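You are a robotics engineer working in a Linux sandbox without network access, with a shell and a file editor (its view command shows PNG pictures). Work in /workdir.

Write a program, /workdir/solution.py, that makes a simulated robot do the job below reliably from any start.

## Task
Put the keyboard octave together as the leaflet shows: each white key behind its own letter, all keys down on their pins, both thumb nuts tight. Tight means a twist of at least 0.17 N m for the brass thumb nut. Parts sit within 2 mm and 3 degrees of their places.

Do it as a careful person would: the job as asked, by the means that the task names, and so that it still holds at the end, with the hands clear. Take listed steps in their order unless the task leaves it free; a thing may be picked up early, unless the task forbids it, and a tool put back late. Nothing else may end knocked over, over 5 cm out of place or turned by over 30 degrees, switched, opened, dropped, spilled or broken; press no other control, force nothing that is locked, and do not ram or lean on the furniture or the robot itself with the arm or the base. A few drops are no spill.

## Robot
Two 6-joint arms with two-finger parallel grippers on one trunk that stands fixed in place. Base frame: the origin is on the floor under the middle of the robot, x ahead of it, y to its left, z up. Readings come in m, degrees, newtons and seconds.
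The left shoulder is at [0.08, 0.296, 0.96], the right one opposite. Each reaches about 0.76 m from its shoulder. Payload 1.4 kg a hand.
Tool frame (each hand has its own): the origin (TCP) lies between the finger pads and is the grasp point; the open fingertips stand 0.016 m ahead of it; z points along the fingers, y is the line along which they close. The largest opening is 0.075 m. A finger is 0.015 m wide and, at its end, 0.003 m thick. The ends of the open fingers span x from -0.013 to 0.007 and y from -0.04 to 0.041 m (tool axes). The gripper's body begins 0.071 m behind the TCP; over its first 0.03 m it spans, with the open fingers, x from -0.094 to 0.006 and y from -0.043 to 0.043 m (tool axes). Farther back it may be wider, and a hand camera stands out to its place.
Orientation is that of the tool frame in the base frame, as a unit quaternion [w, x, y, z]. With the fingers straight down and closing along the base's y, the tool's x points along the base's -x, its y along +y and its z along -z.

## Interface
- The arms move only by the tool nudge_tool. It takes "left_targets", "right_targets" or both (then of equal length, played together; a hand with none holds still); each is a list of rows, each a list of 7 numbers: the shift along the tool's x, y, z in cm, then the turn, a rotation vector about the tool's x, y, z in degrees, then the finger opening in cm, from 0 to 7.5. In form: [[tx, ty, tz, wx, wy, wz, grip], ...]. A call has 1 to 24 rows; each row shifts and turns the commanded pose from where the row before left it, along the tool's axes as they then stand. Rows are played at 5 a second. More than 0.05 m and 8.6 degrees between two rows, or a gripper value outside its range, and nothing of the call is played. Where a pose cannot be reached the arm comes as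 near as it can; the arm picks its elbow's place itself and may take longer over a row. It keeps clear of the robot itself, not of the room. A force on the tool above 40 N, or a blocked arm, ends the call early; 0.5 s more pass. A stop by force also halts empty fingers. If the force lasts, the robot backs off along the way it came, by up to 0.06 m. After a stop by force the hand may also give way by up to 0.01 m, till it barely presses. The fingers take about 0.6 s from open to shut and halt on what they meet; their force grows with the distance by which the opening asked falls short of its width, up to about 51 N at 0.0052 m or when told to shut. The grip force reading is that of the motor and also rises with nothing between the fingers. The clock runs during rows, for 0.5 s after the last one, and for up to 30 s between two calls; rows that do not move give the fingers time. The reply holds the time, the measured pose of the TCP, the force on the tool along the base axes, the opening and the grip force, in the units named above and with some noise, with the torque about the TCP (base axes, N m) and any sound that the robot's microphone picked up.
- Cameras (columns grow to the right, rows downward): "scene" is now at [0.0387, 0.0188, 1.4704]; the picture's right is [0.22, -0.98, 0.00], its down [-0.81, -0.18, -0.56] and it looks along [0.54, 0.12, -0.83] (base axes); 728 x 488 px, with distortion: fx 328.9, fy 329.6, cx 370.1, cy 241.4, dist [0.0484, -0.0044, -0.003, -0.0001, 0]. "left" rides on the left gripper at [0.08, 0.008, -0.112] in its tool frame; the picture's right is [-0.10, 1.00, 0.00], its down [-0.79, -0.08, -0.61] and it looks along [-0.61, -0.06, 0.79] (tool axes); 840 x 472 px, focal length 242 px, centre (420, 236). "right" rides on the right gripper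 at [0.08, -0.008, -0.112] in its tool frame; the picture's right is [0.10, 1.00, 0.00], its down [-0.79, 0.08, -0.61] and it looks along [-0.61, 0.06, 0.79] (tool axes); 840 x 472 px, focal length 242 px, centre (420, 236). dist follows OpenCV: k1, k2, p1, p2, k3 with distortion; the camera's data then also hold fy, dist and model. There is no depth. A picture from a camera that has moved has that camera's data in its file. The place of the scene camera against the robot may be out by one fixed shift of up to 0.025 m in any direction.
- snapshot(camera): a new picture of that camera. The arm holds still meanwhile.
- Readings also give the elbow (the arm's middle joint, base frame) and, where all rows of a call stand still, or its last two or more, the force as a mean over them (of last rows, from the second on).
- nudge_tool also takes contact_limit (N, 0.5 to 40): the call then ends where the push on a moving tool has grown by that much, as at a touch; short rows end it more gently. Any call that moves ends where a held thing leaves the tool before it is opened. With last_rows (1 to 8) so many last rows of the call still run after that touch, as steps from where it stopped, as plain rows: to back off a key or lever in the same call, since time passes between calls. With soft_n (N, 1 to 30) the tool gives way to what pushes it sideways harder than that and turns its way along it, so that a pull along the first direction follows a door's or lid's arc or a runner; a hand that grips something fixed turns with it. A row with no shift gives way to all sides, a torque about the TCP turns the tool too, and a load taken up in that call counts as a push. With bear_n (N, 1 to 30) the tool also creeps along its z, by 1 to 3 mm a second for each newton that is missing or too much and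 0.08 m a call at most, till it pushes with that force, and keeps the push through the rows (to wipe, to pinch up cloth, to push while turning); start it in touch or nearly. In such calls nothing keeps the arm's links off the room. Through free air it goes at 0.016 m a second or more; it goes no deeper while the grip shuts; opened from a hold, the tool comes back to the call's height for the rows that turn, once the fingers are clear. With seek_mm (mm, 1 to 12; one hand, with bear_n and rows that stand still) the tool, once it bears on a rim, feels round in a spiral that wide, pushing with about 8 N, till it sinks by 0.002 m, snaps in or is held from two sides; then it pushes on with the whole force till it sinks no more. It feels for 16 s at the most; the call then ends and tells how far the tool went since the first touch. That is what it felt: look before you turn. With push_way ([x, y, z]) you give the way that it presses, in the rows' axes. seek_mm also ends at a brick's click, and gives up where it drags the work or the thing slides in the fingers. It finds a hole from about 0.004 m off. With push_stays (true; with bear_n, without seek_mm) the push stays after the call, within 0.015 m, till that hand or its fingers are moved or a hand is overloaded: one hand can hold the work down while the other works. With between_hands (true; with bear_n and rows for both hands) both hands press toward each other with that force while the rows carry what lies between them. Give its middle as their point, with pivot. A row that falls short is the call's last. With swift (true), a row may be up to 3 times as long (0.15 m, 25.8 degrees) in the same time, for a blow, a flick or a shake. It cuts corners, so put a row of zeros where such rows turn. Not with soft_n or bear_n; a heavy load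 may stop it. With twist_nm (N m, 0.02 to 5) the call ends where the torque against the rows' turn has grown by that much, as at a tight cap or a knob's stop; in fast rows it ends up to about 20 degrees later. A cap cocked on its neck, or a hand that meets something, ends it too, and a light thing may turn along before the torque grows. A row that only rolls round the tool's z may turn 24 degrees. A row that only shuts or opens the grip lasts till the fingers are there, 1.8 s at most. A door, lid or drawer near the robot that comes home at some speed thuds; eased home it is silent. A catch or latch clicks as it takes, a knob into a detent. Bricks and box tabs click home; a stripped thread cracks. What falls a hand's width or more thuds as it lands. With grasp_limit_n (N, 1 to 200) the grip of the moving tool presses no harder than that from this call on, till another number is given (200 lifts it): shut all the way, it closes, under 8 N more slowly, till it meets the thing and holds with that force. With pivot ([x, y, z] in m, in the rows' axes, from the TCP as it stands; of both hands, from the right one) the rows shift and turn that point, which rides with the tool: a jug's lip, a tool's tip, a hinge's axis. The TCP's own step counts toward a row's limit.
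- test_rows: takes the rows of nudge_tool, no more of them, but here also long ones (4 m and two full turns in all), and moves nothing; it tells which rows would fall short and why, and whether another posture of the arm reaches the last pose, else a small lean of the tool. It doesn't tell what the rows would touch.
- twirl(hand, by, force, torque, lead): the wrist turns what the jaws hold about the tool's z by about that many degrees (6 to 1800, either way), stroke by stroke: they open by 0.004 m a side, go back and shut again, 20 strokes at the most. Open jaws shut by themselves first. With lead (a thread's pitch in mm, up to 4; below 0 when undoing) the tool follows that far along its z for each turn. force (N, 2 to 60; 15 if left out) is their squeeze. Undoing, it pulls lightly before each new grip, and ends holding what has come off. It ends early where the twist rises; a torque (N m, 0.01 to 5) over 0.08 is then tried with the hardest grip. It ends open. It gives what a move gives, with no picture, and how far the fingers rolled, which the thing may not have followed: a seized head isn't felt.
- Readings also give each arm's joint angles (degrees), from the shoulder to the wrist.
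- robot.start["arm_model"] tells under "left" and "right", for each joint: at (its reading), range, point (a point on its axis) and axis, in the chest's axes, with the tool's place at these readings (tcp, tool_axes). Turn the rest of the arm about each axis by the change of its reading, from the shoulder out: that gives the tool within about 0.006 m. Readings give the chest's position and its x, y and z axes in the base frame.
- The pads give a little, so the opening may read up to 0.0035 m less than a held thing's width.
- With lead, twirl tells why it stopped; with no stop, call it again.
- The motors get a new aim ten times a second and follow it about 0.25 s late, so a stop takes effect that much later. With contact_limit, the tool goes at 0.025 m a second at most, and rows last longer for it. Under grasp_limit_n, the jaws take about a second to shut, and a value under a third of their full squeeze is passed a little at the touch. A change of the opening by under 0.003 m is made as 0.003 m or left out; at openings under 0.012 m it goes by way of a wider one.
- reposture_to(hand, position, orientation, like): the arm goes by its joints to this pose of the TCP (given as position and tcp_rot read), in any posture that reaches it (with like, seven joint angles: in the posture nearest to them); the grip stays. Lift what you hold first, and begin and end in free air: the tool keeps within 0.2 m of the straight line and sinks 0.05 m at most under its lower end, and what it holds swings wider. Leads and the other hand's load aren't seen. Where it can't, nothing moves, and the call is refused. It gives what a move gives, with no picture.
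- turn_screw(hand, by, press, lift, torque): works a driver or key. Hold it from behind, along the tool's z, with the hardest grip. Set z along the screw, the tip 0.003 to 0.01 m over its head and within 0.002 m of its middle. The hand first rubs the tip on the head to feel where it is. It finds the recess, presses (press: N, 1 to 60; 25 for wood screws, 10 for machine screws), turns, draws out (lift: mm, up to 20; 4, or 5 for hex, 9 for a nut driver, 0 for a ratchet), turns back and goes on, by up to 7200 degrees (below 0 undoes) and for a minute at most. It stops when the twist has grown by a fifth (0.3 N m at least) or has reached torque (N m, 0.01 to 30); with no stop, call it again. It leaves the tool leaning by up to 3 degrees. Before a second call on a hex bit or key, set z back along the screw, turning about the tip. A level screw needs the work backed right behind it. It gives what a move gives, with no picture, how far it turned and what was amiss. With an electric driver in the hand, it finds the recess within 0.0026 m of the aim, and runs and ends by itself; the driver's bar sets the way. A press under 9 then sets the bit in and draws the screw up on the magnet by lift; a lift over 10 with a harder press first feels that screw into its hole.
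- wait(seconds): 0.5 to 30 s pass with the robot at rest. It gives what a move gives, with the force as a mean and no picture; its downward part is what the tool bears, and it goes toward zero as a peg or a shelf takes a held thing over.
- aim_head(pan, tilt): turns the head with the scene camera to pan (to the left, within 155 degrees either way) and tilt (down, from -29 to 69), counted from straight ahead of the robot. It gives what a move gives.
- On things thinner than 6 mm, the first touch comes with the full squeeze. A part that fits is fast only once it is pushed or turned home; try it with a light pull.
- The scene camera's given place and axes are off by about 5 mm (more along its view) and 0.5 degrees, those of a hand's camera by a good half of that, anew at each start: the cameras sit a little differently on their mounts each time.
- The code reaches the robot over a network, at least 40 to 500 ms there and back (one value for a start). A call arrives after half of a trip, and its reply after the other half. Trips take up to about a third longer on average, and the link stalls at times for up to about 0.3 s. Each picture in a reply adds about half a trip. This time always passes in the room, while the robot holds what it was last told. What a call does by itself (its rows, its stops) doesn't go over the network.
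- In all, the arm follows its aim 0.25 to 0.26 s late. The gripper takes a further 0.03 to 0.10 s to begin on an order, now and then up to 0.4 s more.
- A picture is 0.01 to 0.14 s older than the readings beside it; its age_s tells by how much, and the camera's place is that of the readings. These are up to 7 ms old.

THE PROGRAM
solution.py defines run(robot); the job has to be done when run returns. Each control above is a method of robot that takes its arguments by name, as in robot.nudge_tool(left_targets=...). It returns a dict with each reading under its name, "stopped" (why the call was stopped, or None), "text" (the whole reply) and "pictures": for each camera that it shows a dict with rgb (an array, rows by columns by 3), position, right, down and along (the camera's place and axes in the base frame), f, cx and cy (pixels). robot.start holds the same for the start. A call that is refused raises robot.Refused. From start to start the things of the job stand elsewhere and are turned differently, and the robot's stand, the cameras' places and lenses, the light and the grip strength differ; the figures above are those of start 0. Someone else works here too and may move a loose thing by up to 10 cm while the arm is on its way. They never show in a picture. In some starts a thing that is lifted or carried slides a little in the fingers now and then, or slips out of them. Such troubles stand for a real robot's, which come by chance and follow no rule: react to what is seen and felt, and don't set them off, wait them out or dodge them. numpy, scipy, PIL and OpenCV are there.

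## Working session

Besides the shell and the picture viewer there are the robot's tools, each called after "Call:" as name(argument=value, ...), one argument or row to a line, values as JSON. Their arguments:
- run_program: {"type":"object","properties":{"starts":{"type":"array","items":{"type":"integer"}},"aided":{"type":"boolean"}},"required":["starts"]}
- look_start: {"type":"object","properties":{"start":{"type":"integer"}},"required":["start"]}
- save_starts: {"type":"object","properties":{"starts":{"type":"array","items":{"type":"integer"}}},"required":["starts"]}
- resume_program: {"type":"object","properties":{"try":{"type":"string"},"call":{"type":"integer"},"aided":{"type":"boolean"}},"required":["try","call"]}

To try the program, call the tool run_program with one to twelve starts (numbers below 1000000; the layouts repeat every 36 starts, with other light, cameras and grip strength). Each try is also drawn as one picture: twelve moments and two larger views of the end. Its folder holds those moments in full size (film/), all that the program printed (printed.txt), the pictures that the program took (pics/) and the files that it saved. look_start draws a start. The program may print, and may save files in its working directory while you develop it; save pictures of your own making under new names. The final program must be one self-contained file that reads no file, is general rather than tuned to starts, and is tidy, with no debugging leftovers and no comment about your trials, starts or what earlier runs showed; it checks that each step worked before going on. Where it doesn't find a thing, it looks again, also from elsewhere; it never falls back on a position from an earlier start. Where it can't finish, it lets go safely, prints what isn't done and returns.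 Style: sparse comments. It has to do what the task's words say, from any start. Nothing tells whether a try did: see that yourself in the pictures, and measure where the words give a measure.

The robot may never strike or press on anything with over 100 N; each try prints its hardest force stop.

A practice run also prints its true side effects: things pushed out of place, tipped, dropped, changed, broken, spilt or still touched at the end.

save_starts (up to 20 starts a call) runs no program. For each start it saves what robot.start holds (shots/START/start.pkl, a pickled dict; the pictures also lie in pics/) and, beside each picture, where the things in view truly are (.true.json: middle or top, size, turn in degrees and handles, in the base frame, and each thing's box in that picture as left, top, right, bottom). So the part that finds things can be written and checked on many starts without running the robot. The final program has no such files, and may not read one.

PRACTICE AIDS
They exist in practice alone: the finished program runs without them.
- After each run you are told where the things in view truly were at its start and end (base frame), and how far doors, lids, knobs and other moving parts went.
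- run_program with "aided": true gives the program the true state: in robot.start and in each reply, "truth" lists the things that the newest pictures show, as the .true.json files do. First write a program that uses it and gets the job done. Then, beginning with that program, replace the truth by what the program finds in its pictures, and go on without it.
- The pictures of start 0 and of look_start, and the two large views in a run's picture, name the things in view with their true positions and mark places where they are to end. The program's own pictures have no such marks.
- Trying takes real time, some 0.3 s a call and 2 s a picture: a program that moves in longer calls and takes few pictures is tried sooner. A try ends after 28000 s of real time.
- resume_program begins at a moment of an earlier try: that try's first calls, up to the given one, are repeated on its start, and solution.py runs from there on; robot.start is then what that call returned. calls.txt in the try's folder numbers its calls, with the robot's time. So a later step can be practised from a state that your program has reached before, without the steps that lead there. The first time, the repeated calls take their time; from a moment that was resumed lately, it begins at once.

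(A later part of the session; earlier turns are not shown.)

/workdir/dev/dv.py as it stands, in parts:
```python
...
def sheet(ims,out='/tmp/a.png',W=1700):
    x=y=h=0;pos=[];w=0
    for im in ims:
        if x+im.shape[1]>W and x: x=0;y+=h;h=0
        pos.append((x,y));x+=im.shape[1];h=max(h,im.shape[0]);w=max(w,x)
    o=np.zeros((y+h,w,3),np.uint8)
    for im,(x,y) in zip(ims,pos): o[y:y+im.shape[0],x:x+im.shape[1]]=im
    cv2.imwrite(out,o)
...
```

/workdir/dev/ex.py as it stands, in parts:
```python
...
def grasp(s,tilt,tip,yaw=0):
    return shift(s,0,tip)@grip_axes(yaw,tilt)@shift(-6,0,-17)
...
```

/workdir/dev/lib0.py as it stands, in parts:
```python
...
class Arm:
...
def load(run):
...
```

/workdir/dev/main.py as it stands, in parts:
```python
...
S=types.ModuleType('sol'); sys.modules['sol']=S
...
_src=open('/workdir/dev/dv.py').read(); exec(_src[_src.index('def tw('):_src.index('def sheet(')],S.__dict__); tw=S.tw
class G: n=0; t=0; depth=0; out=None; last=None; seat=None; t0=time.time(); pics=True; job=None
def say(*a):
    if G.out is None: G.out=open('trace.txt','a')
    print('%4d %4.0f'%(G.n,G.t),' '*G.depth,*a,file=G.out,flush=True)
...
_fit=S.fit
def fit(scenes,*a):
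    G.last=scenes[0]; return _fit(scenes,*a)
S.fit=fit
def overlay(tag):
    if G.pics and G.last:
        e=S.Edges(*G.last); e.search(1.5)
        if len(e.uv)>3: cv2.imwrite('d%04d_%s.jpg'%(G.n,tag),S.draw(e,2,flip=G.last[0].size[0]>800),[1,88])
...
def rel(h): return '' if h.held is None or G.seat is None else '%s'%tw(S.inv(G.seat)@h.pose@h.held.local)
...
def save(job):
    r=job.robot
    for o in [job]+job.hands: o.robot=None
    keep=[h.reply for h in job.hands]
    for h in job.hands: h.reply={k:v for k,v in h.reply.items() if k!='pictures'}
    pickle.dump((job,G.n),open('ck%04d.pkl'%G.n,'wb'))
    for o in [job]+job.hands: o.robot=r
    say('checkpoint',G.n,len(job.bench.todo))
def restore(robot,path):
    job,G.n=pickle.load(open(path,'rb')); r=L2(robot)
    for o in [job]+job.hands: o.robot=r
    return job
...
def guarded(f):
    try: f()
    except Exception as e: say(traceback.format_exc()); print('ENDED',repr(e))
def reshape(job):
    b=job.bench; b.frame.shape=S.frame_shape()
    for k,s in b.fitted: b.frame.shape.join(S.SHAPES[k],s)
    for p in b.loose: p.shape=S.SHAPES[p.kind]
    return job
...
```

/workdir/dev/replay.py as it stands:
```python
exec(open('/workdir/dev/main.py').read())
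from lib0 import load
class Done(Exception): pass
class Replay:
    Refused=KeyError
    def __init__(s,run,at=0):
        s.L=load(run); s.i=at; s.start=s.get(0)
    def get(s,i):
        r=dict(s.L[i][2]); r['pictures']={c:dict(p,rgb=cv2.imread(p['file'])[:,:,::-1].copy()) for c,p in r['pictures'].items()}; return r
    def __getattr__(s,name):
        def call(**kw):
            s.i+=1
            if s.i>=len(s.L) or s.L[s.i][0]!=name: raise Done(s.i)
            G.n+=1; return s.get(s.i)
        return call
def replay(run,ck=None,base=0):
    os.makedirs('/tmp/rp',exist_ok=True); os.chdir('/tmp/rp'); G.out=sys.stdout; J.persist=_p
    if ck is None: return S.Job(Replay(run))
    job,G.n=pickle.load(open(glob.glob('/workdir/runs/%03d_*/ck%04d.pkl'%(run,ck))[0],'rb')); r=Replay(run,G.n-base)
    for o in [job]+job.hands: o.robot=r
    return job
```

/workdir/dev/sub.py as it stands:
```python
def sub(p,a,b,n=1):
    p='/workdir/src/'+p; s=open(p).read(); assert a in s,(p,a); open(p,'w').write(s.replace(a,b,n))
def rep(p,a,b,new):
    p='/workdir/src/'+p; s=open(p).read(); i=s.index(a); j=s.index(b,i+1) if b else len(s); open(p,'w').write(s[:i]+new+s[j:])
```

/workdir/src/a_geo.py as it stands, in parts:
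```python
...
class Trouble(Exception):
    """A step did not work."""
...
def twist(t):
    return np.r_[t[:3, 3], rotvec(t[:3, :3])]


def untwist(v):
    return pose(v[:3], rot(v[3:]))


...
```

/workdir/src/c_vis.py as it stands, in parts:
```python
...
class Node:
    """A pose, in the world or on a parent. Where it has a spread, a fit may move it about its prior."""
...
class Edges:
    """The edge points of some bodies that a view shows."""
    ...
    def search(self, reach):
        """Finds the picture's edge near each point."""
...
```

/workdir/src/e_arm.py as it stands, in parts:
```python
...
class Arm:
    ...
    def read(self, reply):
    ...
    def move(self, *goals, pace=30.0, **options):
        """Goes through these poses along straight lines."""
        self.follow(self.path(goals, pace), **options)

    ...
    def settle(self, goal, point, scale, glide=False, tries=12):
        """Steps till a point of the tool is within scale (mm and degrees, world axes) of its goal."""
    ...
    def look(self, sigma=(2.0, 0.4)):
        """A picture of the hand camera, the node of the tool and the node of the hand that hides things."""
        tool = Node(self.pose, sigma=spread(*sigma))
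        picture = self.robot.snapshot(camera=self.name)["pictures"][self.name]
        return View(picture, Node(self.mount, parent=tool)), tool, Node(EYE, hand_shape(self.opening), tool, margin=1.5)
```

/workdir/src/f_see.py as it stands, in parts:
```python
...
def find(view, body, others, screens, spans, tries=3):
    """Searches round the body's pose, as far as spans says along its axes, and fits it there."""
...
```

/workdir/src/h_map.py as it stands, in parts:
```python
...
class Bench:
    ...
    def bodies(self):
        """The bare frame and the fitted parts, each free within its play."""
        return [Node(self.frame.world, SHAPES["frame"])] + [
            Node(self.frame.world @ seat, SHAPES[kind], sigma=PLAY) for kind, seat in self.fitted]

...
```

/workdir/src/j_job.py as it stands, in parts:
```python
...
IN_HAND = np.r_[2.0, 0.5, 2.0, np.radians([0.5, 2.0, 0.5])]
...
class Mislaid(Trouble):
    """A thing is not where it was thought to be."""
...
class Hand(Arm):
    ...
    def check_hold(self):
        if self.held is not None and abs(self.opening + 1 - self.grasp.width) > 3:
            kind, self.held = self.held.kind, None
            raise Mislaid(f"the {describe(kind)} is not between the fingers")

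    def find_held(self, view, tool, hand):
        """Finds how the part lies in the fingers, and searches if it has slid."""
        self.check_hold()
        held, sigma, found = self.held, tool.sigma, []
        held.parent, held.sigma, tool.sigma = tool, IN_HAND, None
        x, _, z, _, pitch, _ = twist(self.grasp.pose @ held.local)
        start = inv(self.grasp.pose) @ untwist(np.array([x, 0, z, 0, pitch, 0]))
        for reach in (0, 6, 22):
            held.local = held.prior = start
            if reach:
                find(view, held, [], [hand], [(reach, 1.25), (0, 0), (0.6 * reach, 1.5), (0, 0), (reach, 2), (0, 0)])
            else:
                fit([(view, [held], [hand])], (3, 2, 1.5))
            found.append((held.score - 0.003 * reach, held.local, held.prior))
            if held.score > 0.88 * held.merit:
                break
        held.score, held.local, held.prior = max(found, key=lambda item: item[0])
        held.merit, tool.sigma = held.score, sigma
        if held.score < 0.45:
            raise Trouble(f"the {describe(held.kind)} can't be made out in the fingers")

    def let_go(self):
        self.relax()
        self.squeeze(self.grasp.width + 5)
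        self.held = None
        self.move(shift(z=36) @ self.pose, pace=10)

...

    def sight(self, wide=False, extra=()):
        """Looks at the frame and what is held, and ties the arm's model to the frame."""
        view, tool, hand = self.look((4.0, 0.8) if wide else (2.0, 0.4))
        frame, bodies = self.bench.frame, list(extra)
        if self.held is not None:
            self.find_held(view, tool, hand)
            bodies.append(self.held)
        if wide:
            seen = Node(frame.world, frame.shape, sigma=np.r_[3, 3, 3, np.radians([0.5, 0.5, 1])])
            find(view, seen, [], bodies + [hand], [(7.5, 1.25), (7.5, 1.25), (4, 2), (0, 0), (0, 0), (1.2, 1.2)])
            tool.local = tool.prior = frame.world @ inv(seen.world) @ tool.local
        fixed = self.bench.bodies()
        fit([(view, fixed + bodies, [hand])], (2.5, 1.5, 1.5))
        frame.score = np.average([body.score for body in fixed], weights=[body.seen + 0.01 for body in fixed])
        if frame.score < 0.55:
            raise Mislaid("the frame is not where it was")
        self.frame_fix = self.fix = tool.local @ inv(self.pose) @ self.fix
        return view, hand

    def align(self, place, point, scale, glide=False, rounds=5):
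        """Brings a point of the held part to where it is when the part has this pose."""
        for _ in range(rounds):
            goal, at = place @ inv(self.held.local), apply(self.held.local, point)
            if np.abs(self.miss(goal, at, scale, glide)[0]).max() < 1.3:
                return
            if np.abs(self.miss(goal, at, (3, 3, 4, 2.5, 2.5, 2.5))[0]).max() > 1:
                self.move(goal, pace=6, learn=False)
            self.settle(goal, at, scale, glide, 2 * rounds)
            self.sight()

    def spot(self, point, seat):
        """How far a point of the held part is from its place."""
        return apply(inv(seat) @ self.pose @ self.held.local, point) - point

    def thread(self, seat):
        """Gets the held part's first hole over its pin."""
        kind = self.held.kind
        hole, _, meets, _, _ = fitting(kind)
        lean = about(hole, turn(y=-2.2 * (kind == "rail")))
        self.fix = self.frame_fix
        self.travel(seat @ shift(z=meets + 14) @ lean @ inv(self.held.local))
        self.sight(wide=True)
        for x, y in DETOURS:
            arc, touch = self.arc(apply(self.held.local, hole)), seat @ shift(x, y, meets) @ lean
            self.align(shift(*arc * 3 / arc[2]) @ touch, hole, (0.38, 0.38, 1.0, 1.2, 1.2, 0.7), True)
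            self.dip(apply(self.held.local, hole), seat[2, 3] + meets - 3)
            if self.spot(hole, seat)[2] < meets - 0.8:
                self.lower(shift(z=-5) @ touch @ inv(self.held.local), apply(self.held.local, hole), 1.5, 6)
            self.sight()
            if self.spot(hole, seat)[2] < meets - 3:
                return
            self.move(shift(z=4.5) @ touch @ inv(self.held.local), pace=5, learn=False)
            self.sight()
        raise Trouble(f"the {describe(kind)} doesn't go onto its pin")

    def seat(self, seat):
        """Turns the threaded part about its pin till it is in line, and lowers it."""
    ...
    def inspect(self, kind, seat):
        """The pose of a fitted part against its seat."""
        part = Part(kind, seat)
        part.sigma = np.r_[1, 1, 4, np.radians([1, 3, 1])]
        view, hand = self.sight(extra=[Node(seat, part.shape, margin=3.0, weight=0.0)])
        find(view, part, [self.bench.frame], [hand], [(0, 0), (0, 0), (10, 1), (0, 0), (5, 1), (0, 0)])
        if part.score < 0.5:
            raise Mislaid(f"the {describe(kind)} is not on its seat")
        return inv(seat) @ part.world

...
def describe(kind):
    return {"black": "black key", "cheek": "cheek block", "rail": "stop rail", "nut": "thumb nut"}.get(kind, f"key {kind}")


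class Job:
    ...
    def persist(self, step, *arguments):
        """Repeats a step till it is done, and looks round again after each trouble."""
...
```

```bash
cd /workdir; sed 's/  */ /g; s/\[ /[/g' runs/017_start0/trace.txt | grep -v "^ File\|^ [a-z~^]" | cut -c1-125 | head -120
```

```text
 332 523 carry black(457,-84,0)0.45 left cost 0.8 tilt 28 at [-22. 0. 18.] -> None
 334 526 locate= 0.61/87 fix [-1.43 4.37 -2.3 ] yaw 0.8
 336 528 locate= 0.95/79 fix [-1.81 4.05 -2.36] yaw 0.8
 342 536 pick= open 11.0 score 0.94 in hand [1.2 0.01 1.61 -0.06 0.37 -0.09]
 342 536 thread black
 344 540 sight= [2.65 -0.76 37.96 -0.86 0.07 -0.14] fr 0.95 held 0.95 [0.96 1.85 0.26]
 349 546 sight= [1.42 -0.69 26.95 -0.62 0.15 0.1 ] fr 0.95 held 0.98 [0.88 1.86 0.31]
 350 548 dip= True [-0.88 0.15 19.4 -0.34 0.96 0.15]
 351 549 lower= True [-0.52 -0.24 17.61 -0.17 0.29 0.11]
 352 549 sight= [-0.4 0.94 17.82 -0.03 0.17 0.31] fr 0.94 held 0.97 [0.77 2.06 0.18]
 352 549 seat 
 353 552 lower= True [-0.26 0.96 1.08 -0.06 0.29 0.58]
 354 552 sight= [-0.93 0.97 1.53 -0.2 0.49 0.44] fr 0.94 held 0.97 [-0.11 2.38 0.41]
 359 558 sight= fr 0.93
 359 558 inspect= [0.1 0.07 -0.41 0.21 -0.05 0.5 ] 0.75
 359 558 carry= True real 121
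 359 558 checkpoint 359 9
 359 558 carry black(458,-130,6)0.32 left cost 1.8 tilt 42 at [-22. 0. 18.] -> None
 361 563 locate= 0.69/79 fix [-2.58 2.57 -3.93] yaw 6.7
 363 565 locate= 0.83/74 fix [-4.24 2.31 -3.68] yaw 6.8
 369 574 pick= open 11.0 score 0.88 in hand [-0.6 -0.16 1.95 -0. 0.24 -0.13]
 369 574 thread black
 371 578 sight= [-0.07 -1.04 33.57 0.48 0.67 -0.22] fr 0.92 held 0.88 [-0.68 1.91 0.2 ]
 375 583 sight= [0.34 -0.01 25.77 0.71 0.71 0.09] fr 0.94 held 0.89 [-0.66 1.93 0.17]
 376 585 dip= True [0.09 -0.19 19.53 0.92 1.19 0.05]
 378 588 lower= True [1.25 0.42 18.95 0.2 0.09 0.1 ]
 379 588 sight= [1.25 0.08 19.07 0.22 -0.02 0.08] fr 0.92 held 0.86 [-0.67 1.96 0.06]
 379 588 seat 
 381 592 lower= True [1.08 0.57 1.3 0.29 0.24 0.12]
 382 592 sight= [-1.7 0.71 3.32 0.05 -0.4 -0.01] fr 0.88 held 0.88 [-3.67 4.14 -0.48]
 387 598 sight= fr 0.91
 387 598 inspect= [-0.3 -0.08 0.39 0.41 0.22 -0.05] 0.95
 387 598 carry= True real 170
 387 598 checkpoint 387 8
 387 598 carry black(473,-208,-9)0.39 right cost 1.8 tilt 42 at [-22. 0. 18.] -> None
 391 611 locate= 0.74/69 fix [-0.31 0.72 1.35] yaw -9.1
 393 613 locate= 0.87/73 fix [-0.7 1.98 1.16] yaw -8.9
 397 618 pick= open 9.9 score 0.83 in hand [-2.06 -0.01 -0.81 -0.17 0.37 -0.09]
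 397 618 thread black
 399 623 sight= [-0.9 2.41 38.79 0.86 0.1 -0.01] fr 0.94 held 0.84 [-2.36 -0.9 0.56]
 403 628 sight= [0.27 1.53 25.49 0.07 0.66 0.23] fr 0.82 held 0.88 [-2.63 -0.89 0.7 ]
 408 632 sight= [0.45 -0.09 26.6 -0.22 0.08 -0. ] fr 0.94 held 0.89 [-2.72 -0.89 0.73]
 411 634 sight= [0.2 0.78 26.53 0.27 0.2 -0.25] fr 0.91 held 0.89 [-2.74 -0.9 0.77]
 414 640 dip= False [-0.47 -0.3 21.91 -0.07 0.47 -0.26]
 416 643 lower= True [-0.92 0. 13.28 -0.25 0.33 0.14]
 417 643 sight= [-1.31 0.26 14.07 -0.49 -0.12 0.18] fr 0.96 held 0.82 [-3.22 0.04 0.32]
 417 643 seat 
 425 651 sight= [-1.32 -0.78 15.45 -0.13 0.67 0.09] fr 0.94 held 0.95 [-3.39 -0.85 1.34]
 431 656 sight= [-1.81 0.06 17.96 0.09 0.71 0.46] fr 0.96 held 0.80 [-3.91 -0.85 1.45]
 432 659 lower= True [-3.12 1.15 0.83 0.12 0.55 0.54]
 433 659 sight= [3.98 0.54 10.44 -0.15 0.72 0.69] fr 0.75 held 0.65 [3.15 8.1 1.72]
 441 668 sight= [4.79 0.14 19.31 0.54 -0.76 -0.01] fr 0.86 held 0.78 [4.08 9.62 0.53]
 449 677 sight= [5.09 -0.65 20.75 0.8 -1.1 0.2 ] fr 0.89 held 0.80 [4.24 10.99 -0.52]
 457 686 sight= [5.43 -0.62 20.24 0.95 0.06 0.14] fr 0.93 held 0.76 [4.37 10.87 -0.49]
 459 691 lower= False [5.54 0.41 11.11 -0.07 -1.16 0.14]
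 460 691 sight= [6.33 0.13 12.19 -0.17 -1.24 0.3 ] fr 0.81 held 0.65 [5.09 10.81 -0.45]
 468 700 sight= [5.36 -0.27 17.4 0.61 0.2 -0.54] fr 0.76 held 0.68 [4.93 10.59 -0.34]
 476 709 sight= [5.47 -0.75 19.99 0.24 -1.14 -0.58] fr 0.91 held 0.69 [4.57 11.75 -1.02]
 484 718 sight= [5.89 -0.69 19.88 1. 0.04 -0.8 ] fr 0.94 held 0.71 [4.54 11.43 -0.82]
 486 723 lower= False [6.41 -0.64 11.79 -0.21 -1.41 -0.66]
 487 723 sight= [6.24 -0.76 12.69 -0.23 -1.29 -0.59] fr 0.94 held 0.70 [4.28 11.43 -0.63]
 495 732 sight= [6.11 -0.69 16.75 1.27 -0.07 -0.17] fr 0.80 held 0.74 [4.53 11.26 -0.6 ]
 503 741 sight= [5.6 -0.76 19.69 1.04 -1.47 -0.3 ] fr 0.95 held 0.67 [4.31 12.61 -1.48]
 511 750 sight= [5.98 -0.28 20.28 1.45 0.35 -0.34] fr 0.94 held 0.74 [4.47 11.94 -1.1 ]
 513 755 lower= False [7.22 -1.71 11.68 0.07 -1.56 -0.27]
 514 755 sight= [7.77 -0.92 12.07 -0.21 -1.79 -0.03] fr 0.65 held 0.68 [4.89 11.65 -0.99]
 522 764 sight= [5.29 -0.74 13.58 0.5 -0.03 -1.13] fr 0.87 held 0.68 [4.47 11.34 -1.04]
 530 773 sight= [5.47 -1.15 14.4 0.52 0.09 -1.1 ] fr 0.93 held 0.76 [4.39 11.29 -1. ]
 538 782 sight= [5.07 -1.41 15.12 0.65 0.27 -1.16] fr 0.85 held 0.68 [4.16 11.15 -0.85]
 540 787 lower= False [5.3 -0.71 10.91 -0.53 -0.97 -1.02]
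 541 787 sight= [5.59 -0.68 12.84 -0.75 -1.53 -0.85] fr 0.76 held 0.73 [4.29 11.73 -1.09]
 549 796 sight= [5.49 -0.56 17.1 1.5 0.58 0.26] fr 0.91 held 0.72 [4.34 11.52 -0.99]
 557 805 sight= [7.59 -0.64 22.64 0.98 -2.58 0.18] fr 0.92 held 0.80 [6.58 14.16 -3.43]
 565 814 sight= [8. -0.48 21.72 1.14 -0.79 0.07] fr 0.85 held 0.77 [6.99 14.05 -3.54]
 567 820 lower= False [8.7 -0.02 14.13 0.08 -2.46 0.2 ]
 568 820 sight= [9.03 0.18 15.26 -0.08 -2.72 0.35] fr 0.85 held 0.68 [7.21 14.01 -3.6 ]
 568 820 seat RAISED Trouble("the black key doesn't go down")
 568 820 carry RAISED Trouble("the black key doesn't go down")
 569 822 set_down right
 584 848 survey= frame [458.72 130.86 -2.52] 0.89 black(494,-41,-4)0.48 black(476,-204,-9)0.35 black(512,-168,-3)0.33 rail(62
 584 848 carry black(476,-204,-9)0.35 right cost 1.8 tilt 42 at [-22. 0. 18.] -> None
 586 856 locate= 0.66/69 fix [-1.1 1.18 1.26] yaw -9.2
 588 858 locate= 0.85/85 fix [-1.86 1.64 1.61] yaw -9.4
 592 864 pick= open 9.9 score 0.91 in hand [1.68 0.29 1.15 -0.15 -0.56 -0.19]
 592 864 thread black
 594 868 sight= [-1.38 -0.78 38.77 0.72 0.05 -1.1 ] fr 0.92 held 0.83 [2.31 0.86 -0.52]
 604 879 sight= [-0.88 1.07 26.09 0.52 -0.37 0.36] fr 0.92 held 0.89 [1.84 1.14 -0.73]
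 608 882 sight= [0.5 0.53 26.42 0.44 -0.91 0.15] fr 0.95 held 0.89 [1.73 1.14 -0.72]
 610 886 dip= True [-0.03 -0.82 17.55 -0.12 -0.71 0.1 ]
 612 889 lower= True [0.6 -0.63 19.81 0.09 -0.33 -0. ]
 613 889 sight= [0.43 0.18 20.1 0.07 -0.4 0.03] fr 0.95 held 0.87 [1.79 1.18 -0.74]
 613 889 seat 
 616 895 lower= True [0.98 0.5 0.17 0.1 -0.32 0.06]
 617 895 sight= [11.5 0.39 -4.26 0.03 9.22 0.08] fr 0.93 held 0.71 [12.15 -3.3 8.85]
 625 906 sight RAISED Mislaid('the frame is not where it was')
 625 906 seat RAISED Mislaid('the frame is not where it was')
 625 906 carry RAISED Mislaid('the frame is not where it was')
 626 908 set_down right
 636 928 survey= frame [450.17 127.59 -4.07] 0.89 black(494,-41,-4)0.47 black(463,-203,-10)0.36 black(512,-168,-3)0.34 rail(6
 636 928 carry black(463,-203,-10)0.36 right cost 1.6 tilt 36 at [-22. 0. 18.] -> None
 638 936 locate= 0.69/82 fix [-0.84 1.52 1.46] yaw -9.8
 640 938 locate= 0.96/77 fix [-1.07 1.36 1.81] yaw -9.8
 646 945 pick= open 9.9 score 0.90 in hand [-0.9 0.2 -0.13 0.21 -0.17 -0.13]
 646 945 thread black
 648 950 sight= [2.01 -1.21 44.69 0.39 -0.36 -0.32] fr 0.95 held 0.70 [-1.45 0.1 -0.15]
 652 955 sight= [-0.82 -0.71 25.97 -0.15 0.36 0.2 ] fr 0.84 held 0.86 [-2.61 0.52 0.09]
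 660 962 sight= [0.58 0.09 25.61 0.43 -0.17 0.26] fr 0.95 held 0.88 [-2.71 0.52 0.13]
 663 968 dip= False [2.37 -1.65 23.27 -0.42 -1.05 0.01]
 664 968 sight= [2.62 -0.97 23.11 -0.44 -1.11 0.07] fr 0.56 held 0.88 [-2.88 0.64 0.12]
 666 970 sight= [-3.45 -1.76 25.67 -0.48 0.58 0.18] fr 0.77 held 0.87 [-3.69 0.82 0.39]
 678 984 sight= [0.63 -0.99 25.32 -0.55 -1.72 -0.12] fr 0.91 held 0.88 [-3.5 1.14 0.08]
 689 994 sight= [0.22 0.73 24.32 0.2 -1.66 0.15] fr 0.90 held 0.92 [-3.16 0.92 0.02]
 700 1005 sight= [2.47 2.64 30.38 0.85 -3.12 0.01] fr 0.88 held 0.90 [-2.91 1.25 -0.31]
 712 1018 sight= [1.19 1.08 24.66 0.19 -0.63 0.11] fr 0.95 held 0.87 [-2.66 0.76 -0.15]
 713 1019 thread RAISED SystemError('call limit')
 713 1019 carry RAISED SystemError('call limit')
 713 1019 Traceback (most recent call last):
SystemError: call limit
```

```bash
cd /workdir && python3 - <<'E'
import cv2,numpy as np
exec(open('/workdir/dev/dv.py').read())
ims=[cv2.imread('/workdir/runs/017_start0/d%04d_sight.jpg'%n) for n in (411,433,617,664)]
print([i.shape for i in ims])
sheet([i[:380, i.shape[1]//2-400:i.shape[1]//2+400] for i in ims],W=1700)
E
```

```text
[(472, 1366, 3), (532, 1526, 3), (540, 1530, 3), (490, 1342, 3)]
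```

View /tmp/a.png

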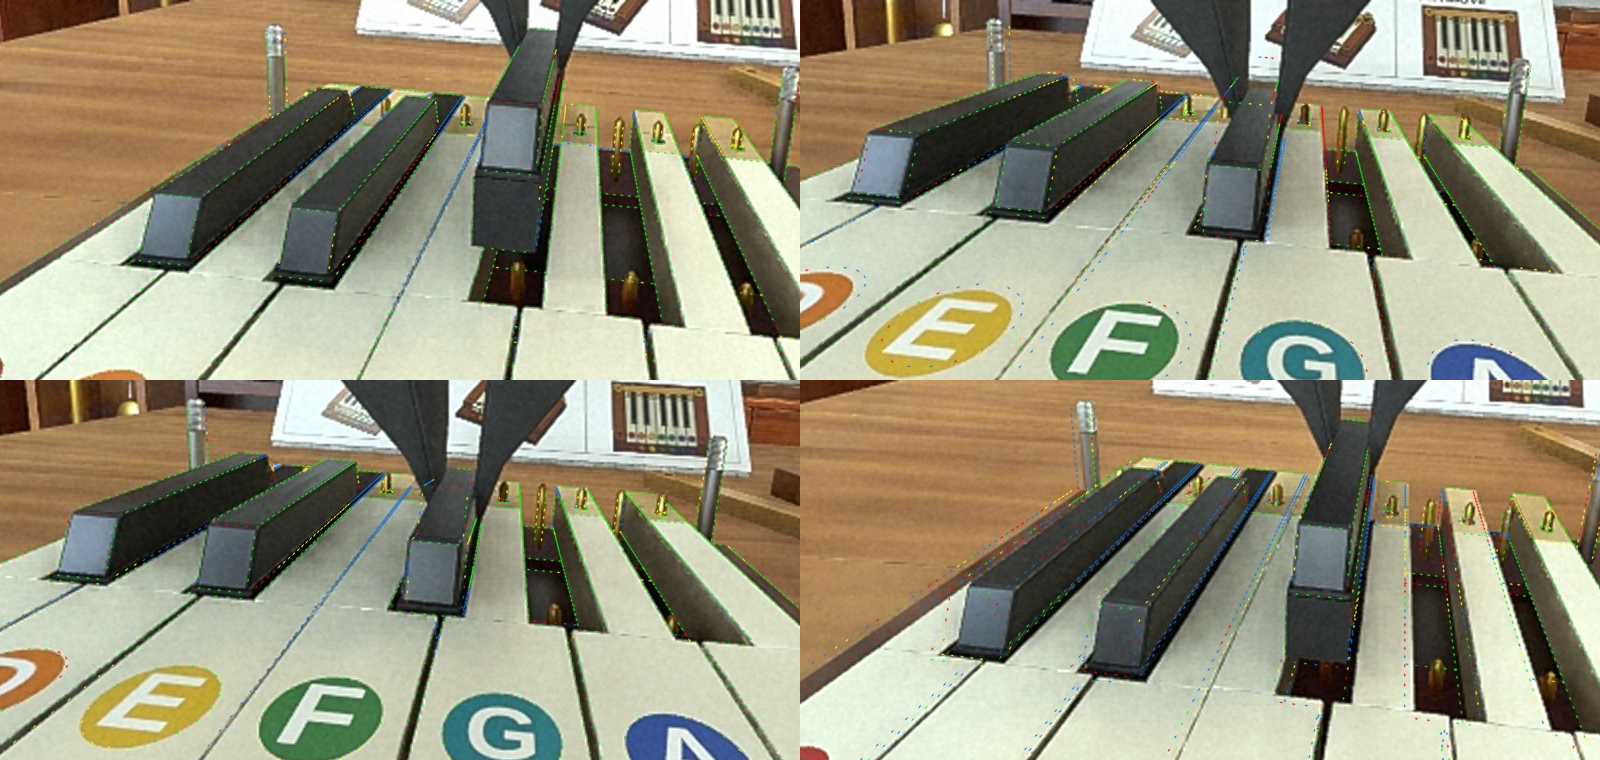

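```bash
cd /workdir && python3 - <<'E'
exec(open('/workdir/dev/sub.py').read())
rep('j_job.py','    def find_held(','    def let_go(','''    def find_held(self, view, tool, hand):
        """Finds how the part lies in the fingers, and searches if it has slid."""
        self.check_hold()
        held, sigma, found, screens = self.held, tool.sigma, [], [hand, self.bench.frame]
        held.parent, held.sigma, tool.sigma = tool, IN_HAND, None
        x, _, z, _, pitch, _ = twist(self.grasp.pose @ held.local)
        start = inv(self.grasp.pose) @ untwist(np.array([x, 0, z, 0, pitch, 0]))
        for reach, handicap in ((0, 0), (6, 0.04), (22, 0.1)):
            held.local = held.prior = start
            if reach:
                find(view, held, [], screens, [(reach, 1.25), (0, 0), (0.6 * reach, 1.5), (0, 0), (reach, 2), (0, 0)])
            else:
                fit([(view, [held], screens)], (3, 2, 1.5))
            found.append((held.score - handicap, held.local, held.prior))
            if held.score > 0.88 * held.merit:
                break
        held.score, held.local, held.prior = max(found, key=lambda item: item[0])
        held.merit, tool.sigma = max(held.score, 0.9 * held.merit), sigma
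        if held.score < 0.45:
            raise Trouble(f"the {describe(held.kind)} can't be made out in the fingers")

''')
rep('j_job.py','    def sight(','    def align(','''    def sight(self, wide=False, screens=()):
        """Looks at the frame and what is held, and ties the arm's model to the frame."""
        view, tool, hand = self.look((4.0, 0.8) if wide else (2.0, 0.4))
        frame, guess, found = self.bench.frame, tool.local, []
        screens = [hand, *screens] + ([] if self.held is None else [Node(self.held.local, self.held.shape, tool, margin=1.0)])
        for reach in (0, 7.5, 15)[wide:]:
            seen = Node(frame.world, frame.shape, sigma=np.r_[3, 3, 3, np.radians([0.5, 0.5, 1])])
            tool.local, tool.sigma, sigma = guess, None, tool.sigma
            if reach:
                find(view, seen, [], screens, [(reach, 1.25), (reach, 1.25), (4, 2), (0, 0), (0, 0), (reach / 6, 1.2)])
            tool.local = tool.prior = frame.world @ inv(seen.world) @ guess
            tool.sigma, bodies = sigma, self.bench.bodies()
            fit([(view, bodies, screens)], (4, 2.5, 1.5, 1.5))
            found.append((np.average([b.score for b in bodies], weights=[b.seen + 0.01 for b in bodies]), tool.local))
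            if found[-1][0] > (0.78 if reach else 0.87):
                break
        frame.score, tool.local = max(found, key=lambda item: item[0])
        if frame.score < 0.6:
            raise Mislaid("the frame is not where it was")
        self.frame_fix = self.fix = tool.local @ inv(self.pose) @ self.fix
        if self.held is not None:
            self.find_held(view, tool, hand)
        return view, hand

''')
sub('j_job.py','view, hand = self.sight(extra=[Node(seat, part.shape, margin=3.0, weight=0.0)])','view, hand = self.sight(screens=[Node(seat, part.shape, margin=3.0)])')
sub('j_job.py','(0.38, 0.38, 1.0, 1.2, 1.2, 0.7)','(0.5, 0.42, 1.2, 1.2, 1.2, 0.7)')
E
python3 - <<'E'
s=open('/workdir/dev/main.py').read()
s=s.replace('''def fit(scenes,*a):
    G.last=scenes[0]; return _fit(scenes,*a)''','''def fit(scenes,*a):
    G.last=scenes[0]
    if len(scenes[0][1])>1 or getattr(scenes[0][1][0],'shape',None) is S.SHAPES['frame']: G.fr=scenes[0]
    return _fit(scenes,*a)''').replace('''        e=S.Edges(*G.last); e.search(1.5)''','''        sc=G.last
        if tag.startswith('sight') and G.fr is not sc and G.fr[0] is sc[0]: sc=(sc[0],list(G.fr[1])+list(sc[1])[:len(sc[1])==1 and hasattr(sc[1][0],'kind')],sc[2][:1])
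        e=S.Edges(*sc); e.search(1.5)''').replace('job=None','job=None; fr=None')
open('/workdir/dev/main.py','w').write(s)
E
cat > dev/resight.py <<'E'
# re-runs the new sight code on the logged pictures of a run, with the logged motion
exec(open('/workdir/dev/replay.py').read())
E
cat > solution.py <<'E'
exec(open('/workdir/dev/main.py').read())
def run(robot):
    job=reshape(restore(robot,'/workdir/runs/017_start0/ck0387.pkl')); G.limit=387+300
    def work():
        while job.bench.todo[0][1]!='nut': job.persist(job.fit_next)
    guarded(work)
E
```

```text
(no output)
```

Call:
resume_program(
  try="017_start0",
  call=387,
)

```text
start 0: the program ran to its end; ended at 1026 s after 301 calls; force stops 0; side effects: key cheek1 is still touched; picture: runs/018_start0/film.png
truly, at the start (base frame, m): red dot key middle [0.486, 0.339, 0.748], turned -93.0 degrees; orange dot key middle [0.681, 0.434, 0.748], turned -81.0 degrees; yellow dot key middle [0.511, 0.456, 0.748], turned -101.0 degrees; green dot key middle [0.462, 0.292, 0.748], turned -90.0 degrees; teal dot key middle [0.682, 0.342, 0.748], turned -85.0 degrees; blue dot key middle [0.65, 0.278, 0.748], turned -89.0 degrees; purple dot key middle [0.461, 0.397, 0.748], turned -87.0 degrees; black key middle [0.491, -0.05, 0.754], turned -94.0 degrees; black key middle [0.454, -0.094, 0.754], turned -89.0 degrees; black key middle [0.454, -0.139, 0.754], turned -84.0 degrees; black key middle [0.508, -0.177, 0.754], turned -93.0 degrees; black key middle [0.469, -0.217, 0.754], turned -99.0 degrees; cheek block middle [0.708, -0.191, 0.751], turned 8.0 degrees; cheek block middle [0.564, -0.273, 0.751], turned -80.0 degrees; stop rail middle [0.425, 0.15, 0.746], turned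 -90.0 degrees; brass thumb nut middle [0.607, -0.151, 0.747], turned -90.0 degrees
truly, at the end (base frame, m): red dot key middle [0.469, 0.192, 0.773], turned -92.0 degrees; orange dot key middle [0.468, 0.169, 0.773], turned -92.0 degrees; yellow dot key middle [0.467, 0.145, 0.773], turned -92.0 degrees; green dot key middle [0.467, 0.122, 0.773], turned -92.0 degrees; teal dot key middle [0.467, 0.099, 0.773], turned -92.0 degrees; blue dot key middle [0.465, 0.075, 0.773], turned -92.0 degrees; purple dot key middle [0.464, 0.051, 0.773], turned -92.0 degrees; black key middle [0.49, 0.086, 0.779], turned -92.0 degrees; black key middle [0.493, 0.183, 0.779], turned -91.0 degrees; black key middle [0.492, 0.153, 0.779], turned -92.0 degrees; black key middle [0.489, 0.06, 0.779], turned -92.0 degrees; black key middle [0.491, 0.112, 0.779], turned -93.0 degrees; cheek block middle [0.708, -0.191, 0.751], turned 8.0 degrees; cheek block middle [0.476, 0.218, 0.803], turned 88.0 degrees; stop rail middle [0.62, -0.082, 0.746], turned -150.0 degrees; brass thumb nut middle [0.607, -0.151, 0.747], turned -90.0 degrees
ENDED SystemError('call limit')
```

```bash
cd /workdir; sed 's/  */ /g; s/\[ /[/g' runs/018_start0/trace.txt | grep -v "^ File\|^ [a-z~^]" | cut -c1-125 | head -130
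```

```text
 387 598 carry black(473,-208,-9)0.39 right cost 1.8 tilt 42 at [-22. 0. 18.] -> None
 391 610 locate= 0.70/69 fix [-0.45 1.05 0.83] yaw -9.0
 393 613 locate= 0.92/76 fix [-0.13 2.35 0.81] yaw -9.2
 398 619 pick= open 9.9 score 0.81 in hand [0.65 0.16 0.03 -0.13 -0.06 -0.1 ]
 398 619 thread black
 400 624 sight= [0.02 0.06 39.25 0.68 0.17 0.1 ] fr 0.96 held 0.87 [0.41 -0.07 0.17]
 409 634 sight= [-0.34 0.91 25.17 0.28 0.51 0.35] fr 0.94 held 0.89 [0.01 0.01 0.25]
 417 642 sight= [-0.9 1.17 25.79 0.56 0.58 0.25] fr 0.96 held 0.86 [-0.01 0.01 0.26]
 428 652 sight= [1.78 2.2 26.96 0.83 -0.09 0.09] fr 0.94 held 0.88 [0.11 0. 0.23]
 432 656 sight= [0.23 0.35 26.16 0.41 0.25 0.09] fr 0.94 held 0.87 [-0.12 0.05 0.27]
 435 661 dip= True [-0.97 -0.15 20.05 0.19 0.5 0.15]
 437 664 lower= True [-1.17 0.44 18.08 0.18 0.27 0.2 ]
 438 664 sight= [-0.96 -0.67 18.24 -0.13 0.46 -0.03] fr 0.96 held 0.85 [-0.57 0.09 0.48]
 438 664 seat 
 440 668 lower= True [-1.31 -0.75 0.65 0.14 0.23 -0.46]
 441 668 sight= [-1.48 -0.3 4.43 0.17 -2.94 -0.22] fr 0.95 held 0.76 [-1.17 3.84 -2.58]
 446 675 sight= fr 0.93
 446 675 inspect= [-0.51 -0.18 1.42 0.56 0.35 -0.28] 0.89
 446 675 press right
 452 686 sight= fr 0.96
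 452 686 inspect= [-0.33 -0.1 0.55 0.16 -0.15 -0.33] 0.84
 452 686 carry= True real 128
 452 686 checkpoint 452 7
 452 686 carry black(495,-41,-4)0.45 left cost 0.7 tilt 28 at [-22. 0. 18.] -> None
 457 704 locate= 0.73/71 fix [-2.34 1.34 -1.21] yaw -3.8
 459 706 locate= 0.99/80 fix [-1.64 1.31 -2.11] yaw -3.7
 466 715 pick= open 9.9 score 0.94 in hand [-0.22 -0.03 0.39 0.14 0.22 0.02]
 466 715 thread black
 468 719 sight= [-2.35 -0.74 35.32 0.33 0.77 -0.03] fr 0.94 held 0.99 [-1.31 0.87 0.58]
 472 724 sight= [2.54 0.69 27.05 0.3 0.15 0.28] fr 0.91 held 0.97 [-1.06 0.77 0.56]
 483 734 sight= [0.43 -0.59 26.9 0.07 0.68 0.02] fr 0.94 held 1.00 [-1.36 0.9 0.62]
 484 736 dip= True [-1.68 -0.01 21.03 0.39 1.32 -0.03]
 486 739 lower= True [-0.61 -0.12 17.2 0.04 0.3 0.06]
 487 739 sight= [0.05 0.45 17.21 -0.09 0.22 0.27] fr 0.93 held 0.96 [-1.08 0.81 0.56]
 487 739 seat 
 488 741 lower= True [0.12 1.27 0.81 0.01 0.26 0.4 ]
 489 741 sight= [-0.97 0.62 1.15 -0.08 0.5 0.27] fr 0.93 held 0.88 [-2.02 1.24 0.77]
 494 747 sight= fr 0.92
 494 747 inspect= [0.01 -0.26 -0.25 0.47 -0.11 -0.16] 0.76
 494 747 carry= True real 176
 494 747 checkpoint 494 6
 494 747 carry black(512,-168,-3)0.37 right cost 0.9 tilt 28 at [-22. 0. 18.] -> None
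 498 760 locate= 0.78/77 fix [-0.55 0.14 1.78] yaw -3.1
 500 762 locate= 0.96/84 fix [-0.2 0.22 1.7 ] yaw -3.1
 504 768 pick= open 9.9 score 0.91 in hand [-1.22 -0.02 -0.13 0.2 0.51 0.03]
 504 768 thread black
 506 772 sight= [0.99 -1.22 40.28 0.47 -0.03 -0.21] fr 0.94 held 0.93 [-1.87 0.19 0.71]
 515 783 sight= [0.21 0.5 26. 0.12 -0.37 0.04] fr 0.94 held 0.92 [-2.07 0.36 0.73]
 518 789 dip= False [-1.24 -0.72 22.3 -0.14 -0.1 0.07]
 520 792 lower= True [-0.72 -0.46 17.77 -0. -0.01 0.03]
 521 792 sight= [-1.3 0.26 17.99 0.07 -0.01 0.14] fr 0.95 held 0.88 [-2.1 0.4 0.72]
 521 792 seat 
 523 796 lower= True [-1.15 -0.04 1.43 0.17 -0.14 0.23]
 524 796 sight= [-2.05 0.1 1.89 -0.05 0.13 0.25] fr 0.95 held 0.93 [-2.87 0.78 1.02]
 529 803 sight= fr 0.95
 529 803 inspect= [-0.3 0.04 1.28 0.09 0.63 0.28] 0.86
 529 803 press right
 535 814 sight= fr 0.96
 535 814 inspect= [-0.24 0.07 0.53 0.01 0.32 0.27] 0.92
 535 814 carry= True real 241
 535 814 checkpoint 535 5
 535 814 carry cheek(569,-265,10)0.38 right cost 5.2 tilt 20 at [-38. 0. 13.] -> [388. -44. 90.]
 537 818 locate= 0.97/114 fix [1.02 1.52 1.11] yaw 10.7
 539 820 locate= 0.98/129 fix [-0.07 1.4 1.61] yaw 10.6
 546 829 pick= open 25.8 score 0.93 in hand [0.25 0.09 0.63 -0.04 -0.07 0.21]
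 546 829 set_down right
 553 843 carry= False real 264
 553 843 carry cheek(386,-105,89)0.00 left cost 0.6 tilt 28 at [-38. 0. 13.] -> None
 558 859 locate= 0.90/124 fix [-1.53 9.21 -2.44] yaw -90.6
 560 861 locate= 0.86/127 fix [-0.25 11.15 -2.83] yaw -90.7
 564 868 pick= open 25.8 score 0.88 in hand [-1.71 -0.12 0.06 -0. -0.41 -0.34]
 564 868 thread cheek
 566 873 sight= [-2.69 0.27 57.49 -0.09 1.19 0. ] fr 0.91 held 0.83 [-3.24 0.63 0.39]
 571 878 sight= [-0.04 -1.17 48.02 -0.27 -0.57 -0.33] fr 0.92 held 0.83 [-3.86 1.02 -0.65]
 575 882 sight= [0.29 0.36 49.08 -0.1 -0.44 0.35] fr 0.91 held 0.88 [-5.03 1.32 -0.14]
 577 883 sight= [0.61 -0.2 48.94 -0.11 -0.53 -0.13] fr 0.90 held 0.88 [-5.22 1.37 -0.16]
 578 885 dip= True [-0.61 -0.42 42.07 0.08 0.08 -0.16]
 579 887 lower= True [-0.53 -0.62 41.08 0.08 0.11 -0.17]
 580 887 sight= [-1.17 0.09 41.67 0.03 0.72 -0.11] fr 0.89 held 0.84 [-6.01 2.06 0.41]
 580 887 seat 
 588 897 sight= [1.1 -0.33 33.6 0.27 -2.35 -0.16] fr 0.91 held 0.81 [-4.8 2.05 -1.74]
 596 907 sight= [0.44 -0.13 33.95 0.39 -1.04 0.12] fr 0.90 held 0.91 [-5.42 2.47 -2.15]
 604 916 sight= [-0.16 -0.08 34.31 0.59 -1.13 0.17] fr 0.90 held 0.96 [-6. 2.78 -2.36]
 606 922 lower= False [0.28 1.76 32.1 0.46 -1.07 0.38]
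 607 922 sight= [-0.34 -0.05 34.35 0.61 -1.66 0.18] fr 0.89 held 0.93 [-6. 3.13 -2.85]
 615 933 sight= [-0.19 -0.12 34.38 0.39 -0.56 -0.01] fr 0.89 held 0.97 [-5.95 3.19 -2.96]
 623 942 sight= [-0.11 -0.15 34.22 0.65 -0.67 0.03] fr 0.91 held 0.95 [-5.86 3.18 -3.06]
 631 952 sight= [-0.11 -0.14 34.21 0.45 -0.78 -0.01] fr 0.92 held 0.97 [-5.83 3.21 -3.13]
 633 958 lower= False [0.05 0.08 32.8 0.4 -0.76 -0.06]
 634 958 sight= [-0.14 -0.11 34.23 0.43 -0.81 -0.05] fr 0.89 held 0.96 [-5.88 3.24 -3.13]
 642 967 sight= [-0.13 -0.08 34.3 0.22 -0.65 -0.33] fr 0.89 held 0.98 [-5.77 3.23 -3.26]
 650 976 sight= [-0.02 -0.18 34.26 0.27 -0.69 -0.32] fr 0.89 held 0.99 [-5.71 3.25 -3.34]
 658 985 sight= [-0.01 -0.1 34.29 0.24 -0.64 -0.33] fr 0.89 held 0.99 [-5.7 3.3 -3.38]
 660 991 lower= False [-0.22 0.51 32.48 0.24 -0.63 -0.29]
 661 991 sight= [-0.08 -0.1 34.26 0.25 -0.79 -0.32] fr 0.88 held 0.98 [-5.74 3.32 -3.41]
 669 1001 sight= [-0.18 -0.11 34.37 -0.06 -0.53 0.26] fr 0.88 held 0.97 [-5.84 3.39 -3.38]
 677 1010 sight= [-0.13 -0.26 34.36 0.07 -0.58 0.33] fr 0.90 held 0.98 [-5.82 3.42 -3.44]
 685 1020 sight= [-0.19 -0.1 34.4 0.05 -0.45 0.21] fr 0.89 held 0.96 [-5.87 3.47 -3.44]
 687 1026 lower= False [-0.09 -0.17 32.7 0.09 -0.61 0.22]
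 688 1026 sight= [-0.09 -0.11 34.3 0.08 -1.23 0.32] fr 0.89 held 0.97 [-5.63 3.63 -3.97]
 688 1026 seat RAISED SystemError('call limit')
 688 1026 carry RAISED SystemError('call limit')
 688 1026 Traceback (most recent call last):
SystemError: call limit
```

```bash
cd /workdir && python3 - <<'E'
import cv2,numpy as np
exec(open('/workdir/dev/dv.py').read())
ims=[cv2.imread('/workdir/runs/018_start0/d%04d_sight.jpg'%n) for n in (566,577,634)]
print([i.shape for i in ims])
ims=[i[:, max(0,i.shape[1]//2-620):i.shape[1]//2+200] for i in ims]
L=load(18)
im=cv2.imread(list(L[529-387][2]['pictures'].values())[0]['file'])[::-1,::-1]
ims.append(cv2.resize(im[230:390,420:620],None,fx=4,fy=4,interpolation=cv2.INTER_CUBIC))
sheet(ims,W=1700)
E
```

```text
[(522, 906, 3), (522, 906, 3), (528, 906, 3)]
```

View /tmp/a.png

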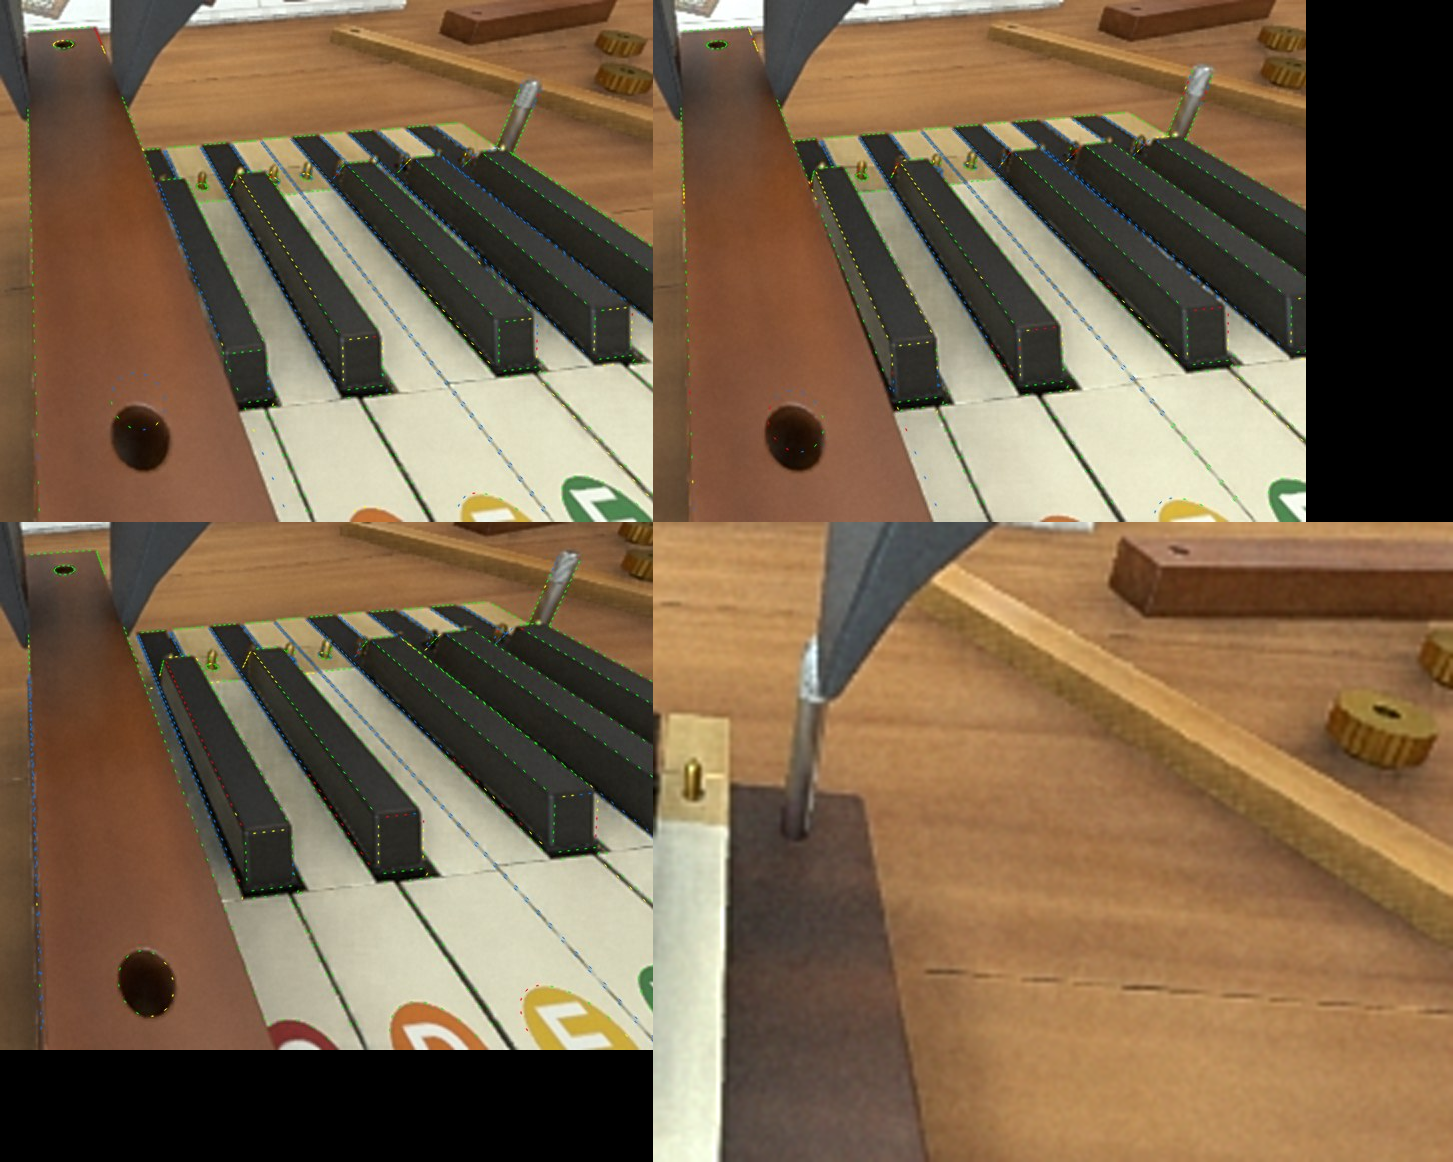

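```bash
cd /workdir && cat > dev/mkck.py <<'E'
# mkck.py run ck base n : job state at call n of a run, by replay
exec(open('/workdir/dev/replay.py').read())
run,ck,base,n=map(int,sys.argv[1:5]); G.pics=False
job=reshape(replay(run,ck,base)); G.out=open('/dev/null','w'); r=job.robot; r.L=r.L[:n-base+1]
_pl=S.Arm.play
try:
    while 1: job.persist(job.fit_next)
except Done: pass
os.chdir(glob.glob('/workdir/runs/%03d_*'%run)[0]); G.n=n; job.seat=G.seat; save(job)
E
python3 dev/mkck.py 18 535 387 580; ls runs/018_start0/ck*; cat > solution.py <<'E'
exec(open('/workdir/dev/main.py').read())
def run(robot):
    job=reshape(restore(robot,'/workdir/runs/018_start0/ck0580.pkl')); G.limit=580+120
    h=job.hands[0]; seat=G.seat=job.seat; sh=S.shift
    def go(x,y,z):
        h.move(seat@sh(x,y,z)@S.inv(h.held.local),pace=4,learn=False); say('goal',x,y,z,rel(h),h.force); h.sight()
    def work():
        for x,y in ((3,0),(-3,0),(0,0),(0,3),(0,-3),(0,0)): go(x,y,38)
        for x,y in ((0,0),(0.8,0),(-0.8,0),(0,0.8),(0,-0.8)):
            go(x,y,37); h.settle(seat@sh(x,y,37)@S.inv(h.held.local),h.held.local[:3,3],(.4,.4,1,1,1,.6),tries=5); h.sight()
            h.dip(h.held.local[:3,3],seat[2,3]+30); h.sight()
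            if h.spot((0,0,0),seat)[2]<32: break
    guarded(work)
E
```

```text
runs/018_start0/ck0452.pkl
runs/018_start0/ck0494.pkl
runs/018_start0/ck0535.pkl
runs/018_start0/ck0580.pkl
```

Call:
resume_program(
  try="018_start0",
  call=580,
)

```text
start 0: the program ran to its end; ended at 909 s after 22 calls; force stops 0; side effects: key cheek1 is still touched; picture: runs/019_start0/film.png
truly, at the start (base frame, m): red dot key middle [0.486, 0.339, 0.748], turned -93.0 degrees; orange dot key middle [0.681, 0.434, 0.748], turned -81.0 degrees; yellow dot key middle [0.511, 0.456, 0.748], turned -101.0 degrees; green dot key middle [0.462, 0.292, 0.748], turned -90.0 degrees; teal dot key middle [0.682, 0.342, 0.748], turned -85.0 degrees; blue dot key middle [0.65, 0.278, 0.748], turned -89.0 degrees; purple dot key middle [0.461, 0.397, 0.748], turned -87.0 degrees; black key middle [0.491, -0.05, 0.754], turned -94.0 degrees; black key middle [0.454, -0.094, 0.754], turned -89.0 degrees; black key middle [0.454, -0.139, 0.754], turned -84.0 degrees; black key middle [0.508, -0.177, 0.754], turned -93.0 degrees; black key middle [0.469, -0.217, 0.754], turned -99.0 degrees; cheek block middle [0.708, -0.191, 0.751], turned 8.0 degrees; cheek block middle [0.564, -0.273, 0.751], turned -80.0 degrees; stop rail middle [0.425, 0.15, 0.746], turned -90.0 degrees; brass thumb nut middle [0.607, -0.151, 0.747], turned -90.0 degrees
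truly, at the end (base frame, m): red dot key middle [0.468, 0.192, 0.773], turned -92.0 degrees; orange dot key middle [0.468, 0.169, 0.773], turned -92.0 degrees; yellow dot key middle [0.467, 0.145, 0.773], turned -92.0 degrees; green dot key middle [0.467, 0.122, 0.773], turned -92.0 degrees; teal dot key middle [0.466, 0.099, 0.773], turned -92.0 degrees; blue dot key middle [0.465, 0.075, 0.773], turned -92.0 degrees; purple dot key middle [0.464, 0.051, 0.773], turned -92.0 degrees; black key middle [0.49, 0.086, 0.779], turned -92.0 degrees; black key middle [0.492, 0.183, 0.779], turned -91.0 degrees; black key middle [0.491, 0.153, 0.779], turned -92.0 degrees; black key middle [0.489, 0.06, 0.779], turned -91.0 degrees; black key middle [0.49, 0.112, 0.779], turned -92.0 degrees; cheek block middle [0.708, -0.191, 0.751], turned 8.0 degrees; cheek block middle [0.474, 0.219, 0.8], turned 88.0 degrees; stop rail middle [0.62, -0.082, 0.746], turned -150.0 degrees; brass thumb nut middle [0.607, -0.151, 0.747], turned -90.0 degrees
```

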